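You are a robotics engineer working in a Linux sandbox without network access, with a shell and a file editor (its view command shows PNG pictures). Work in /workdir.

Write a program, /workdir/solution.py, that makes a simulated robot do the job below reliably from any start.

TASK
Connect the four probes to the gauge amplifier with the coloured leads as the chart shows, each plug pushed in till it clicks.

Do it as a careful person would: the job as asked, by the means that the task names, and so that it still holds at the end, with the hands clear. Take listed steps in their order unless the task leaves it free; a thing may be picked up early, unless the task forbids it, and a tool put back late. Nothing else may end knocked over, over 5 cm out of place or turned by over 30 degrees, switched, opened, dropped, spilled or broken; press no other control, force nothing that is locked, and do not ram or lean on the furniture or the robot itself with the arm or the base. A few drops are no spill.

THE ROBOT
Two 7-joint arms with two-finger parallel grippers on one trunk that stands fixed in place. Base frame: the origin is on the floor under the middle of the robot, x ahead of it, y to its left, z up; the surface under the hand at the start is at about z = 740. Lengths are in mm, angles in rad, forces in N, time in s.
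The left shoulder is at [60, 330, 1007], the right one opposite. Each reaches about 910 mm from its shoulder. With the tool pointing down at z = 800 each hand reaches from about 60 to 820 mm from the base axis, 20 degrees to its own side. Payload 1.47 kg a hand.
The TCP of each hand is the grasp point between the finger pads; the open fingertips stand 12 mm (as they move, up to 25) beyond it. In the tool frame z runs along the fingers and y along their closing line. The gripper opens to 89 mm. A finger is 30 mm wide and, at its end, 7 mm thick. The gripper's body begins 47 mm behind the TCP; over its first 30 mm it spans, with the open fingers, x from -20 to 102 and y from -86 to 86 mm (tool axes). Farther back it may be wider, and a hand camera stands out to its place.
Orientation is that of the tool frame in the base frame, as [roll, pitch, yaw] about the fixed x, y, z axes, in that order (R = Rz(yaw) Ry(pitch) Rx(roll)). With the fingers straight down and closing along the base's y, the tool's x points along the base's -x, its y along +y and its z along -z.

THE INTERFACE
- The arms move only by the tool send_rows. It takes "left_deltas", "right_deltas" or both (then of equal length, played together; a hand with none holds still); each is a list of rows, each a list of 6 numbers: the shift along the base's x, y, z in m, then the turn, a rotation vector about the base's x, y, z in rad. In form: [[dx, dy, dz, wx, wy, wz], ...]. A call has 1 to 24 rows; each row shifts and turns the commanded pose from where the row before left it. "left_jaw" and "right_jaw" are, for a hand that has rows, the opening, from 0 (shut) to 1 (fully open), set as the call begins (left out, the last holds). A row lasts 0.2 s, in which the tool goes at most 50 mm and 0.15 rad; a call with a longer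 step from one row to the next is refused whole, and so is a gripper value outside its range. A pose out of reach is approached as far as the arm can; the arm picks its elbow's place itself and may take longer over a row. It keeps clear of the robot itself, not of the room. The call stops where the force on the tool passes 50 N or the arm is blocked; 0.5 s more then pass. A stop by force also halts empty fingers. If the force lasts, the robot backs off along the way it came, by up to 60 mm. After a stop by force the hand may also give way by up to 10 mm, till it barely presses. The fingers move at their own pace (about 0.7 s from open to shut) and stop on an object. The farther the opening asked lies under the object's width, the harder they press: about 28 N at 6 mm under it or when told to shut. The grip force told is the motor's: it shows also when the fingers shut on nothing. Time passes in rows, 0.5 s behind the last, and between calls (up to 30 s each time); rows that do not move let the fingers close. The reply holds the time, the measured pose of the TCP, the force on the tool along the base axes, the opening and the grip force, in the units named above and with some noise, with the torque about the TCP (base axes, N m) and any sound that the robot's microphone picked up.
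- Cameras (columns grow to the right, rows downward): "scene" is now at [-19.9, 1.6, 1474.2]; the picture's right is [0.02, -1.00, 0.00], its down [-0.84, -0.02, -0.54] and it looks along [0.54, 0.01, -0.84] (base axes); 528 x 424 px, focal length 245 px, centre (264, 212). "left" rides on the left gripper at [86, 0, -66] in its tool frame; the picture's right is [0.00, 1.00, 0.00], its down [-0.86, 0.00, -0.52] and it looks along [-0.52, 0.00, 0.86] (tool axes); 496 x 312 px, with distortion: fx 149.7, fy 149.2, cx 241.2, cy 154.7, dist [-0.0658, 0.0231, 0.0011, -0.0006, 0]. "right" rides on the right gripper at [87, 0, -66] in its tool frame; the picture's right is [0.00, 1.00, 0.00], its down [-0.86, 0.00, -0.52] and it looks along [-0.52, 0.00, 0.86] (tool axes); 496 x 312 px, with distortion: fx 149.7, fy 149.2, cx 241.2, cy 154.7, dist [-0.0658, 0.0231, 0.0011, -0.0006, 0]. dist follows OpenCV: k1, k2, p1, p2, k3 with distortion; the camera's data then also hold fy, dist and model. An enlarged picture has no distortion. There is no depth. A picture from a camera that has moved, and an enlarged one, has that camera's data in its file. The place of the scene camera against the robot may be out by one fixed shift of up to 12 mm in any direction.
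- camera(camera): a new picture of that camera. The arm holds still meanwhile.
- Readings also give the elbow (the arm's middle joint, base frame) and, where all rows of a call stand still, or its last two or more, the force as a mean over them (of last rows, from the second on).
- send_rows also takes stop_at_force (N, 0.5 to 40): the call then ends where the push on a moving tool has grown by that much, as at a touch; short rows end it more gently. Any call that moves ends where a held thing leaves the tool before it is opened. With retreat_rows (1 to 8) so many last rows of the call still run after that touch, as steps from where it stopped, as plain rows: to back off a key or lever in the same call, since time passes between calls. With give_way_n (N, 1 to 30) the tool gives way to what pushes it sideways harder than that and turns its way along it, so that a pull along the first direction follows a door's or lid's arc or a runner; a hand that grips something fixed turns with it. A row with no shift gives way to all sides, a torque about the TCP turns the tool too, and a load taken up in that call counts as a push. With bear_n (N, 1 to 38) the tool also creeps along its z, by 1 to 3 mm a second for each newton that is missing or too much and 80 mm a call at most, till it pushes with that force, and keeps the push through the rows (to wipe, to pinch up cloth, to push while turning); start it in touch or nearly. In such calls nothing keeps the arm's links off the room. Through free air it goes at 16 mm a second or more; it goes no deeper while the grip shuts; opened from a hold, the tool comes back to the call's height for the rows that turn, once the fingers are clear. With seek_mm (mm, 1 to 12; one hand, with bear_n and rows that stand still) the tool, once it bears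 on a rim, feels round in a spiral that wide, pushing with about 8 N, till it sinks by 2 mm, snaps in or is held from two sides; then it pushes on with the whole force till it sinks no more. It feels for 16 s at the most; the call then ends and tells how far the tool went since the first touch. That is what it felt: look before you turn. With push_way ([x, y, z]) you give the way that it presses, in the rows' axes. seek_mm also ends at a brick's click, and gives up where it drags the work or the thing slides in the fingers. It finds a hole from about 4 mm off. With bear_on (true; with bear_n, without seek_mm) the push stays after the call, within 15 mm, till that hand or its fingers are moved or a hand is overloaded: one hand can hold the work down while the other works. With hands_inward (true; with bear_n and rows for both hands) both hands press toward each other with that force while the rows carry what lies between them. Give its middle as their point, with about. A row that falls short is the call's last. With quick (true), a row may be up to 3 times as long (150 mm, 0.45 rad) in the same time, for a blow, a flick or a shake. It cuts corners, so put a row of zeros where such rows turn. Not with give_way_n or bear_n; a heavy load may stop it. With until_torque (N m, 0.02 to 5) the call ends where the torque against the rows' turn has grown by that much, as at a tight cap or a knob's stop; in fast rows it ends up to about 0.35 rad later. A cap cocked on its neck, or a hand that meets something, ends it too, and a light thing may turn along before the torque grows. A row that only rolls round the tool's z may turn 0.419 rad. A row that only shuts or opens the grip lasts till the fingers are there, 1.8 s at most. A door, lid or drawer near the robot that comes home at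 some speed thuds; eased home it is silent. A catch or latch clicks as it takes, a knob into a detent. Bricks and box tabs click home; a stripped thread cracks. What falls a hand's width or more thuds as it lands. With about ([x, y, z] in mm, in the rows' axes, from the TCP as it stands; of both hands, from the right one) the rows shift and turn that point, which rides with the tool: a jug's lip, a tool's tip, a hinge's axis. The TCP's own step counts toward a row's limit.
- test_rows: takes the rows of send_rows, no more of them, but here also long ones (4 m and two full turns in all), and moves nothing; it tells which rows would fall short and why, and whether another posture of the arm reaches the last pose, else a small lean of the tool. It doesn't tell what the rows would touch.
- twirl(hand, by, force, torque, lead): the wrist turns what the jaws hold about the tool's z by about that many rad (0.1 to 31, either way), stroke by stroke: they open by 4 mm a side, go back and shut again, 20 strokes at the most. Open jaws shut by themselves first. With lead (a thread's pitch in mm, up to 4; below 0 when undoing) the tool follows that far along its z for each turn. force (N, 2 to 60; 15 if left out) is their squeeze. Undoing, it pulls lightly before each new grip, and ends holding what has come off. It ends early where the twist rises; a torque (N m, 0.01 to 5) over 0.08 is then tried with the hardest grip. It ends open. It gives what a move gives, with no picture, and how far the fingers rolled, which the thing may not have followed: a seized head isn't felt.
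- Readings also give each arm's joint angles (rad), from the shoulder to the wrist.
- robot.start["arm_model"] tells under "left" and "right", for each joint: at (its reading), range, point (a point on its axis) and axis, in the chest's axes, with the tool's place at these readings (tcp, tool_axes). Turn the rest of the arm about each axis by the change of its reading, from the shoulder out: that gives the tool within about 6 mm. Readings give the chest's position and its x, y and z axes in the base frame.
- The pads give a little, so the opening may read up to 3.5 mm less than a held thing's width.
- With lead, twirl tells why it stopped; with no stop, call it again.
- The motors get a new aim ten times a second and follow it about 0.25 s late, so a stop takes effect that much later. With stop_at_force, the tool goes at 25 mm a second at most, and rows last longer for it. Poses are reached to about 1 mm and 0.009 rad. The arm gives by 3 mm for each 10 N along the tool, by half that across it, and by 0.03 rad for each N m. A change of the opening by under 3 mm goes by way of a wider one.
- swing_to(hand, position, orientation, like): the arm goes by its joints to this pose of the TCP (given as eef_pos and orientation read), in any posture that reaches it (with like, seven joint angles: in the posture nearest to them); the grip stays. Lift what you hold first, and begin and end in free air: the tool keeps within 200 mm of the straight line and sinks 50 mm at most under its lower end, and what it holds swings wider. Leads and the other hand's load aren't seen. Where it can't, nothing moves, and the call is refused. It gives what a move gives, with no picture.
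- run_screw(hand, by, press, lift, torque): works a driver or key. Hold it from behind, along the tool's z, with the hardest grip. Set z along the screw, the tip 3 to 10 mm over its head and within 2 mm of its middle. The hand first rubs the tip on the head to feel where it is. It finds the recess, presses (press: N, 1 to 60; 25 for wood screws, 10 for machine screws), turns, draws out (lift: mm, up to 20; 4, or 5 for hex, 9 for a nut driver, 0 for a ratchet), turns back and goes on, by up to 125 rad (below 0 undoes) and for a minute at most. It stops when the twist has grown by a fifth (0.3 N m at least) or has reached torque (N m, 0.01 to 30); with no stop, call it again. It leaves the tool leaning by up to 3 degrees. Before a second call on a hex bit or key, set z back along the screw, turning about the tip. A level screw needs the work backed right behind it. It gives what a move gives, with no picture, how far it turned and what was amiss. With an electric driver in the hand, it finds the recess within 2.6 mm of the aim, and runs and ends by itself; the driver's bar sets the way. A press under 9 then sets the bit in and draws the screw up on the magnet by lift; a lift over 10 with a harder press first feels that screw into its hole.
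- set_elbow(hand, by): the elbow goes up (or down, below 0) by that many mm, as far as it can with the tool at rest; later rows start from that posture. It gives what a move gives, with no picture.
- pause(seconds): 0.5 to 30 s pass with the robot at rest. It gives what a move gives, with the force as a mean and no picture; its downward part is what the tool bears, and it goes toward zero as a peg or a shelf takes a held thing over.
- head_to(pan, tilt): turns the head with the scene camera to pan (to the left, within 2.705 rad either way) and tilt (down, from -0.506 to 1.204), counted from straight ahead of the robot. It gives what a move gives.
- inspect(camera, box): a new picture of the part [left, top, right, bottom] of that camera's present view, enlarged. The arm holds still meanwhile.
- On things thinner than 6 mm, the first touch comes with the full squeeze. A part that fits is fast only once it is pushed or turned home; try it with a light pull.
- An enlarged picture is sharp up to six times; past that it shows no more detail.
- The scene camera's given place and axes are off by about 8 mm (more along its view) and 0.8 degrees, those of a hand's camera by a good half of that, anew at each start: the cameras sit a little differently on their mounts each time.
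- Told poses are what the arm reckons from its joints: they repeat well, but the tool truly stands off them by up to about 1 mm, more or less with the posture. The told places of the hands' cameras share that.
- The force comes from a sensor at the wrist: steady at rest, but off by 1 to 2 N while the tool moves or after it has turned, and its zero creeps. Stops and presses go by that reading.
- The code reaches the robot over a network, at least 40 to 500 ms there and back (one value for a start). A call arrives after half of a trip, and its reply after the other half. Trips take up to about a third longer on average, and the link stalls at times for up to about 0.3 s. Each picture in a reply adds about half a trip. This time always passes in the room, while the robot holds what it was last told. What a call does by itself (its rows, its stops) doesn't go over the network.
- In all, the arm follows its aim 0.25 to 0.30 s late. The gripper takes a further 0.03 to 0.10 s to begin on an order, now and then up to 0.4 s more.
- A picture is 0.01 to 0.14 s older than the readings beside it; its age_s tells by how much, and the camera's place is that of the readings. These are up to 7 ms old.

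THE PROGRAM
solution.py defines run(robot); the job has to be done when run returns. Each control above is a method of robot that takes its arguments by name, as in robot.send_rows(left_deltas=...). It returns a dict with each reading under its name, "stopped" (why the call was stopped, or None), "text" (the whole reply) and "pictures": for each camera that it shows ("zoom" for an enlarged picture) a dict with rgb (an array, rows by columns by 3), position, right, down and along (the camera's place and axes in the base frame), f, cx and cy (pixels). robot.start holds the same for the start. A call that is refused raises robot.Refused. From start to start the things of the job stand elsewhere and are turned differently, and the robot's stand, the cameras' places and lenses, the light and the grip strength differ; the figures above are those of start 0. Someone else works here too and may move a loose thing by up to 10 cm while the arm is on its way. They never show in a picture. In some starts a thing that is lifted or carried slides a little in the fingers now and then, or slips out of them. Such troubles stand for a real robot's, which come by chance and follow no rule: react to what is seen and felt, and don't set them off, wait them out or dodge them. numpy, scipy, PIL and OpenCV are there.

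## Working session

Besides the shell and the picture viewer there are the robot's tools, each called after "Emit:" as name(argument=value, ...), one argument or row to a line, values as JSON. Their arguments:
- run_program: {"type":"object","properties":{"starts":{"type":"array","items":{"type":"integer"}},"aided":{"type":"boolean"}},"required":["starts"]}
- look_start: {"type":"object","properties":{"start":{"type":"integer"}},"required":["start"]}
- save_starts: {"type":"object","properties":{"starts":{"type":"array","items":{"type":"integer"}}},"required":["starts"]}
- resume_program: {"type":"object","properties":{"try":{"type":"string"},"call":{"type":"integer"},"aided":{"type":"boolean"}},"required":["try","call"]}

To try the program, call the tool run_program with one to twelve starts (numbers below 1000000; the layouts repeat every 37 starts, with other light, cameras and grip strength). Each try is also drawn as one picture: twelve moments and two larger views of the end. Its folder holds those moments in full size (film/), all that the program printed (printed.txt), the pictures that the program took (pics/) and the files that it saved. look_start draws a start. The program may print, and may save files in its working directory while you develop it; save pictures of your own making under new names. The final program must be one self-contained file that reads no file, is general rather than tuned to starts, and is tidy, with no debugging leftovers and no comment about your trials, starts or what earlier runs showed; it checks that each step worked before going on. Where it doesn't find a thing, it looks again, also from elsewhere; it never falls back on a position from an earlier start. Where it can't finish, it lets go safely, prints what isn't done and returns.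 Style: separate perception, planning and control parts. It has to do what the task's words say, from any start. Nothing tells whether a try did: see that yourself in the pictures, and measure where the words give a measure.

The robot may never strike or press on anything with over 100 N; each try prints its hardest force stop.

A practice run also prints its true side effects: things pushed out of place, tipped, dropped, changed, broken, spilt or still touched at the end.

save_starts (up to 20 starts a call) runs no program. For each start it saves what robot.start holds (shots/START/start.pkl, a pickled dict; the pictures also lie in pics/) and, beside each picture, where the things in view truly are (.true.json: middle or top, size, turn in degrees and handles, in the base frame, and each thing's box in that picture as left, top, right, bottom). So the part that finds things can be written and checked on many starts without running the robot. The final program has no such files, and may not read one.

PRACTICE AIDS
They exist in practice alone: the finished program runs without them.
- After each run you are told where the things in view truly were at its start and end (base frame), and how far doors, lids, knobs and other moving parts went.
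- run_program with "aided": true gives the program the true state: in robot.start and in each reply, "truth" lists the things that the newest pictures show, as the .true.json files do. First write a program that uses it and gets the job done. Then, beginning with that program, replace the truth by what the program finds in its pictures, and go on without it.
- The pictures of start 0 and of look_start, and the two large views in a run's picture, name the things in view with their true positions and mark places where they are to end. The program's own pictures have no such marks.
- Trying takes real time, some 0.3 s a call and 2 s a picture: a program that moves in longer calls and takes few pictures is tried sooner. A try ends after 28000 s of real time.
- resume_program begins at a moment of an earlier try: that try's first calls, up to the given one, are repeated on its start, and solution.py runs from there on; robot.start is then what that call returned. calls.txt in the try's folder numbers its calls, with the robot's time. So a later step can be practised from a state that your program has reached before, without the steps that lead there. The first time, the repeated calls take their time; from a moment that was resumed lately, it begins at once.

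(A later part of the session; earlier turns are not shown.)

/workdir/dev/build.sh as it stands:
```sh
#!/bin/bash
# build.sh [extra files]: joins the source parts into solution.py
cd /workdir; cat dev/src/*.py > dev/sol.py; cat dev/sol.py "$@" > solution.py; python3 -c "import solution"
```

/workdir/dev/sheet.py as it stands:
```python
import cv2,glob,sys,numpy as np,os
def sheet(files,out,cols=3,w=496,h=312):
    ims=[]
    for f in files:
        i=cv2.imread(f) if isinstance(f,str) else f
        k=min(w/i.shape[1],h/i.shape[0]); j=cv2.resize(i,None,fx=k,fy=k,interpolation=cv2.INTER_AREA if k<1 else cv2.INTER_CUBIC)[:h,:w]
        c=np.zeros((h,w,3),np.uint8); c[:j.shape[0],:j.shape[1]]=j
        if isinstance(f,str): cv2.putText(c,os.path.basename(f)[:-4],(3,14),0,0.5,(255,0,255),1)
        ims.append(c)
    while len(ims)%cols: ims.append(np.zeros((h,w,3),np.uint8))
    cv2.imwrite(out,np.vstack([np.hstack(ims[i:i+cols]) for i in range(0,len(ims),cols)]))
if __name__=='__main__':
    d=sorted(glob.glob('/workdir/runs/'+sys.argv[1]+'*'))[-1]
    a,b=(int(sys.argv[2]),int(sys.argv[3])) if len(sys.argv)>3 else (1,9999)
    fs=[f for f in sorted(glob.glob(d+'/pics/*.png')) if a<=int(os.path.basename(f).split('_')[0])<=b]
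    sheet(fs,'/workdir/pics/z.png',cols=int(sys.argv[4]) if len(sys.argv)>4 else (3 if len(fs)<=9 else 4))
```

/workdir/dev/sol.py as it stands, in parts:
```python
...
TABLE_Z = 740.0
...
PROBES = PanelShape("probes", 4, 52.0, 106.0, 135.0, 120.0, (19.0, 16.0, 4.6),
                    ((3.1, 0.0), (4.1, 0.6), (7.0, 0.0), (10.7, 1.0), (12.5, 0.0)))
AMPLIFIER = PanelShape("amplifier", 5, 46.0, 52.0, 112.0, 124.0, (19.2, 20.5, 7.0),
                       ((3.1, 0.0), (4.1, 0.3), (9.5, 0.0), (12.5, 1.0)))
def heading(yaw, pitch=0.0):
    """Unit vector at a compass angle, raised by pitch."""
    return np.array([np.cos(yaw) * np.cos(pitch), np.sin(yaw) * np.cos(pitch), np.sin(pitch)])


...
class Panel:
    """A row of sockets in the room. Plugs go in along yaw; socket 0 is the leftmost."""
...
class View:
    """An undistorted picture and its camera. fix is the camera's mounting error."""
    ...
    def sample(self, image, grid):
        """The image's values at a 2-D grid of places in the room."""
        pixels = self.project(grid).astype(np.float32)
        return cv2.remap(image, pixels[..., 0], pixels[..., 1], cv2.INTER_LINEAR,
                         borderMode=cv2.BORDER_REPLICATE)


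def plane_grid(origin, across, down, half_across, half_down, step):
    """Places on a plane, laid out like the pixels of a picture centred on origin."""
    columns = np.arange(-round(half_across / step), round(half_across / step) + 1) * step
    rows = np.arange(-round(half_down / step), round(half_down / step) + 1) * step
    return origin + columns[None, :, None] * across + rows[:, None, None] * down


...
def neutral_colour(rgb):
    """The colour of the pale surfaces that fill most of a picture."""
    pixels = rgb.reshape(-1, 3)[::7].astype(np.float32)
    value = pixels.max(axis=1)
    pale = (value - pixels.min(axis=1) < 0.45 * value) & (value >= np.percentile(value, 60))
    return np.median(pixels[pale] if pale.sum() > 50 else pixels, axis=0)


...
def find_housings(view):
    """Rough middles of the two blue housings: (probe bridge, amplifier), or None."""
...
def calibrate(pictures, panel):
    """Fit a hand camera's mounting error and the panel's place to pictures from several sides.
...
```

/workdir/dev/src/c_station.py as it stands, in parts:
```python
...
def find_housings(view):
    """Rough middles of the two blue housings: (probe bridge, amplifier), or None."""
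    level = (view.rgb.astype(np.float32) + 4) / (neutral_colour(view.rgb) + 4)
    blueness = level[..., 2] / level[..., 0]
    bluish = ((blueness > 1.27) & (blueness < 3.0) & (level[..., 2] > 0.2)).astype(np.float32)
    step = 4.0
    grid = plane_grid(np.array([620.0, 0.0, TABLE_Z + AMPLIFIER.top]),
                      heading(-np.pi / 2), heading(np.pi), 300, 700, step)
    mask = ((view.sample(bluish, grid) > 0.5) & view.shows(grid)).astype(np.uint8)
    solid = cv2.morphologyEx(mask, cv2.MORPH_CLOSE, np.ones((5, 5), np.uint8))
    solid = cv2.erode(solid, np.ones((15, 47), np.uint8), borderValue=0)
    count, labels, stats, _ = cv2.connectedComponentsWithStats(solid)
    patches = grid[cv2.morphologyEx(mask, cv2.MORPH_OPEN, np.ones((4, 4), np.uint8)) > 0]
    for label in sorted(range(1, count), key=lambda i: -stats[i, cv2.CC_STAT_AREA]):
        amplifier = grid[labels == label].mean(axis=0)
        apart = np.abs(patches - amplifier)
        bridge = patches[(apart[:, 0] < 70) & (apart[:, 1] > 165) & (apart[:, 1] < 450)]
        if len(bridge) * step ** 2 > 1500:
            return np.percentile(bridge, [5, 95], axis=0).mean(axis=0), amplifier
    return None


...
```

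```bash
cd /workdir && cat > dev/t3.py <<'E'
import pickle,glob,sys,time
sys.path.insert(0,'dev')
from sol import *
from sheet import sheet
ims=[]
for d in sorted(glob.glob('runs/011*/log.pkl')):
    L={l['tag']:l for l in pickle.load(open(d,'rb'))}
    view=View(L['over'])
    level = (view.rgb.astype(np.float32) + 4) / (neutral_colour(view.rgb) + 4)
    blueness = level[..., 2] / level[..., 0]
    grid = plane_grid(np.array([620.0, 0.0, TABLE_Z + AMPLIFIER.top]), heading(-np.pi / 2), heading(np.pi), 700, 300, 4)
    b=view.sample(blueness,grid)
    ims.append(cv2.applyColorMap(np.clip((b-1)*255,0,255).astype(np.uint8),cv2.COLORMAP_JET))
    print(d,find_housings(view))
sheet(ims,'pics/z.png',2,702,302)
E
python3 dev/t3.py
```

```text
runs/011_start1/log.pkl (array([674., 134., 852.]), array([ 670., -172.,  852.]))
runs/011_start12/log.pkl (array([548. , 136.8, 852. ]), array([ 531.88059701, -147.79104478,  852.        ]))
runs/011_start15/log.pkl (array([560. , 123.2, 852. ]), array([ 549.89944134, -174.18994413,  852.        ]))
runs/011_start17/log.pkl None
runs/011_start21/log.pkl (array([670., 130., 852.]), array([ 663.04477612, -154.32835821,  852.        ]))
runs/011_start26/log.pkl (array([560., 218., 852.]), array([546.11320755, -42.18867925, 852.        ]))
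runs/011_start28/log.pkl None
runs/011_start3/log.pkl (array([600., 140., 852.]), array([ 591.57377049, -138.81967213,  852.        ]))
runs/011_start5/log.pkl (array([612. , 206.1, 852. ]), array([600.128, -65.792, 852.   ]))
runs/011_start8/log.pkl (array([554.,  86., 852.]), array([ 537.45454545, -189.45454545,  852.        ]))
```

```bash
cd /workdir && sed -i 's/heading(np.pi), 300, 700, step)/heading(np.pi), 650, 300, step)/' dev/src/c_station.py && dev/build.sh && python3 dev/t3.py && python3 dev/t2.py
```

```text
runs/011_start1/log.pkl (array([674., 134., 852.]), array([ 670., -168.,  852.]))
runs/011_start12/log.pkl (array([548. , 136.8, 852. ]), array([ 531.88059701, -147.79104478,  852.        ]))
runs/011_start15/log.pkl (array([560. , 123.2, 852. ]), array([ 549.88679245, -170.18867925,  852.        ]))
runs/011_start17/log.pkl (array([576.,  36., 852.]), array([ 570.08383234, -255.80838323,  852.        ]))
runs/011_start21/log.pkl (array([670., 130., 852.]), array([ 663.04477612, -154.32835821,  852.        ]))
runs/011_start26/log.pkl (array([562., 250., 852.]), array([546.11320755, -42.18867925, 852.        ]))
runs/011_start28/log.pkl (array([582.,  38., 852.]), array([ 575.55555556, -256.88888889,  852.        ]))
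runs/011_start3/log.pkl (array([600., 140., 852.]), array([ 591.57377049, -138.81967213,  852.        ]))
runs/011_start5/log.pkl (array([614., 222., 852.]), array([600.128, -65.792, 852.   ]))
runs/011_start8/log.pkl (array([554.,  86., 852.]), array([ 537.23076923, -193.23076923,  852.        ]))
start1/ [-67.   6.] [-58.   1.] [[0, 1, 3, 2], [2, 0, 1, 4]] [[0.76, 0.74], [0.81, 0.79], [0.68, 0.67], [0.79, 0.73]] 0.2
start12 [-63.  10.] [-51.   0.] [[0, 1, 3, 2], [2, 0, 1, 4]] [[0.73, 0.71], [0.75, 0.72], [0.71, 0.7], [0.74, 0.72]] 0.3
start15 [-67.  10.] [-55.  -1.] [[0, 1, 3, 2], [2, 0, 1, 4]] [[0.8, 0.77], [0.89, 0.73], [0.79, 0.78], [0.8, 0.73]] 0.3
start17 [-66.   8.] [-53.  -1.] [[0, 1, 3, 2], [2, 0, 1, 4]] [[0.77, 0.72], [0.84, 0.72], [0.73, 0.68], [0.74, 0.73]] 0.3
start21 [-66.  11.] [-59.  -3.] [[0, 1, 3, 2], [2, 0, 1, 4]] [[0.75, 0.68], [0.73, 0.7], [0.7, 0.68], [0.7, 0.67]] 0.3
start26 [-67.   8.] [-53.   0.] [[0, 1, 3, 2], [2, 0, 1, 4]] [[0.78, 0.73], [0.8, 0.8], [0.77, 0.76], [0.78, 0.76]] 0.3
start28 [-67.   4.] [-62.  -2.] [[0, 1, 3, 2], [2, 0, 1, 4]] [[0.74, 0.67], [0.78, 0.76], [0.68, 0.66], [0.72, 0.68]] 0.3
start3/ [-64.  11.] [-53.  -1.] [[0, 1, 3, 2], [2, 0, 1, 4]] [[0.73, 0.66], [0.78, 0.75], [0.75, 0.63], [0.75, 0.64]] 0.3
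start5/ [-64.  10.] [-51.   0.] [[0, 1, 3, 2], [2, 0, 1, 4]] [[0.68, 0.6], [0.78, 0.69], [0.72, 0.59], [0.66, 0.64]] 0.3
start8/ [-62.   5.] [-47.  -2.] [[0, 1, 3, 2], [2, 0, 1, 4]] [[0.67, 0.55], [0.72, 0.67], [0.61, 0.6], [0.62, 0.61]] 0.4
```

```bash
cd /workdir && cat > dev/t4.py <<'E'
import pickle,glob,sys,time,json
sys.path.insert(0,'dev')
from sol import *
for s in (0,21,26):
  for pics,name,c,y in [r for n,k,r in pickle.load(open(f'runs/012_start{s}/rec.pkl','rb')) if n=='cal']:
    for sub in (range(7),(0,3,4,5,6),(0,4,5,6)):
        try: ps=[pics[i] for i in sub]
        except IndexError: continue
        t=time.time()
        fix,Q,n,sp=calibrate(ps,Panel(PROBES if name=='probes' else AMPLIFIER,c,y))
        print(s,name,len(ps),np.round(fix[:3],1),np.round(fix[3:],3),np.round(Q.centre,1),round(np.degrees(Q.yaw),2),n,round(sp,2),round(time.time()-t,1))
Z=set()
for s in range(37):
    for f in glob.glob(f'shots/{s}/pics/*scene*.true.json'):
        T=json.load(open(f))
        T=T if isinstance(T,list) else T.get('things',T)
        if s==0: print(T[:3])
E
python3 dev/t4.py; grep -ho '"middle": \[[^]]*\]' shots/*/pics/*scene*.true.json | head -3
```

```text
0 probes 7 [ 1.1 -2.2 -2. ] [-0.007  0.005 -0.   ] [504.3 141.3 846.3] -0.26 28 0.14 1.5
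0 probes 5 [ 1.4 -2.2 -1.9] [-0.008  0.004 -0.001] [504.  141.8 846.2] -0.26 20 0.13 0.9
0 probes 4 [ 1.5 -2.3 -1.9] [-0.008  0.005 -0.002] [504.1 141.8 846.2] -0.3 16 0.14 0.8
0 amplifier 7 [ 7.   6.4 -6.3] [ 0.006 -0.001 -0.005] [ 503.7 -159.5  791.6] -0.11 35 0.14 1.4
0 amplifier 5 [ 6.7  6.6 -6.3] [ 0.006 -0.003 -0.005] [ 503.9 -159.4  791.8] -0.09 25 0.13 1.1
0 amplifier 4 [ 6.8  6.6 -6.4] [ 0.006 -0.003 -0.006] [ 503.8 -159.4  791.8] -0.14 20 0.13 1.0
21 probes 7 [ 6.3 -0.7  5.7] [-0.004 -0.    -0.004] [603.9 142.3 845.7] 0.08 28 0.19 1.6
21 probes 5 [ 6.3 -0.5  5.9] [-0.004 -0.001 -0.005] [604.  142.7 845.7] 0.08 20 0.2 1.3
21 probes 4 [ 6.1 -0.5  5.9] [-0.004 -0.002 -0.005] [604.1 142.5 845.7] 0.03 16 0.2 1.1
26 probes 7 [ 7.  -1.4 -6.8] [-0.001  0.006  0.007] [504.5 240.8 845.8] 0.22 28 0.15 1.8
26 probes 5 [ 6.7 -1.4 -6.8] [-0.001  0.005  0.007] [504.6 240.7 845.9] 0.2 20 0.18 1.4
26 probes 4 [ 6.4 -1.3 -6.5] [-0.001  0.005  0.006] [504.8 240.3 845.9] 0.17 16 0.17 1.2
26 amplifier 7 [0.4 3.  7.3] [-0.003 -0.     0.002] [503.3 -61.5 792. ] 0.18 35 0.2 2.2
26 amplifier 5 [0.3 3.1 7.2] [-0.003 -0.     0.003] [503.3 -61.6 792.1] 0.2 25 0.19 1.7
26 amplifier 4 [0.3 2.9 7.1] [-0.003  0.     0.003] [503.1 -61.8 792.1] 0.21 20 0.18 1.4
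[{'name': 'red lead', 'centre': [415.0, 41.0, 745.0], 'corners': [[392.0, 302.0, 747.0], [451.0, -220.0, 747.0], [451.0, -220.0, 747.0], [392.0, 302.0, 747.0]], 'top_z': 750.0, 'box': [180, 212, 330, 229]}, {'name': 'red plug', 'centre': [392.0, 324.0, 747.0], 'size': [14.0, 14.0, 48.0], 'yaw': 179.0, 'tilt': 90, 'foot_top_z': [739.0, 755.0], 'box': [167, 223, 181, 227]}, {'name': 'red plug', 'centre': [451.0, -241.0, 747.0], 'size': [14.0, 14.0, 48.0], 'yaw': 1.0, 'tilt': 90, 'foot_top_z': [738.0, 756.0], 'box': [330, 211, 343, 215]}]
```

```bash
cd /workdir && python3 - <<'E'
import json,glob,collections,numpy as np
Z=collections.Counter(); X=[]
for s in range(37):
    T=json.load(open(glob.glob(f'shots/{s}/pics/*scene*.true.json')[0]))
    T=T if isinstance(T,list) else T.get('things',T)
    P=[t for t in T if 'plug' in t['name']]
    for t in P: Z[(t['centre'][2],t['tilt'])]+=1
    c=np.array([t['centre'] for t in P]); d=np.linalg.norm(c[:,None]-c,axis=2)+np.eye(len(c))*999
    X.append((s,len(P),int(d.min())))
print(Z);print(X)
E
python3 dev/sheet.py 006 1 99 4; ls runs/006_start0/pics/*.png | wc -l
```

```text
Counter({(747.0, 90): 282, (747.0, 88): 5, (747.0, 89): 5, (748.0, 87): 2, (749.0, 91): 1, (749.0, 81): 1})
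[(0, 8, 42), (1, 8, 100), (2, 8, 57), (3, 8, 55), (4, 8, 47), (5, 8, 51), (6, 8, 74), (7, 8, 69), (8, 8, 78), (9, 8, 72), (10, 8, 105), (11, 8, 67), (12, 8, 39), (13, 8, 117), (14, 8, 45), (15, 8, 71), (16, 8, 35), (17, 8, 62), (18, 8, 37), (19, 8, 74), (20, 8, 94), (21, 8, 74), (22, 8, 83), (23, 8, 60), (24, 8, 91), (25, 8, 67), (26, 8, 50), (27, 8, 68), (28, 8, 64), (29, 8, 43), (30, 8, 57), (31, 8, 44), (32, 8, 69), (33, 8, 71), (34, 8, 49), (35, 8, 83), (36, 8, 113)]
9
```

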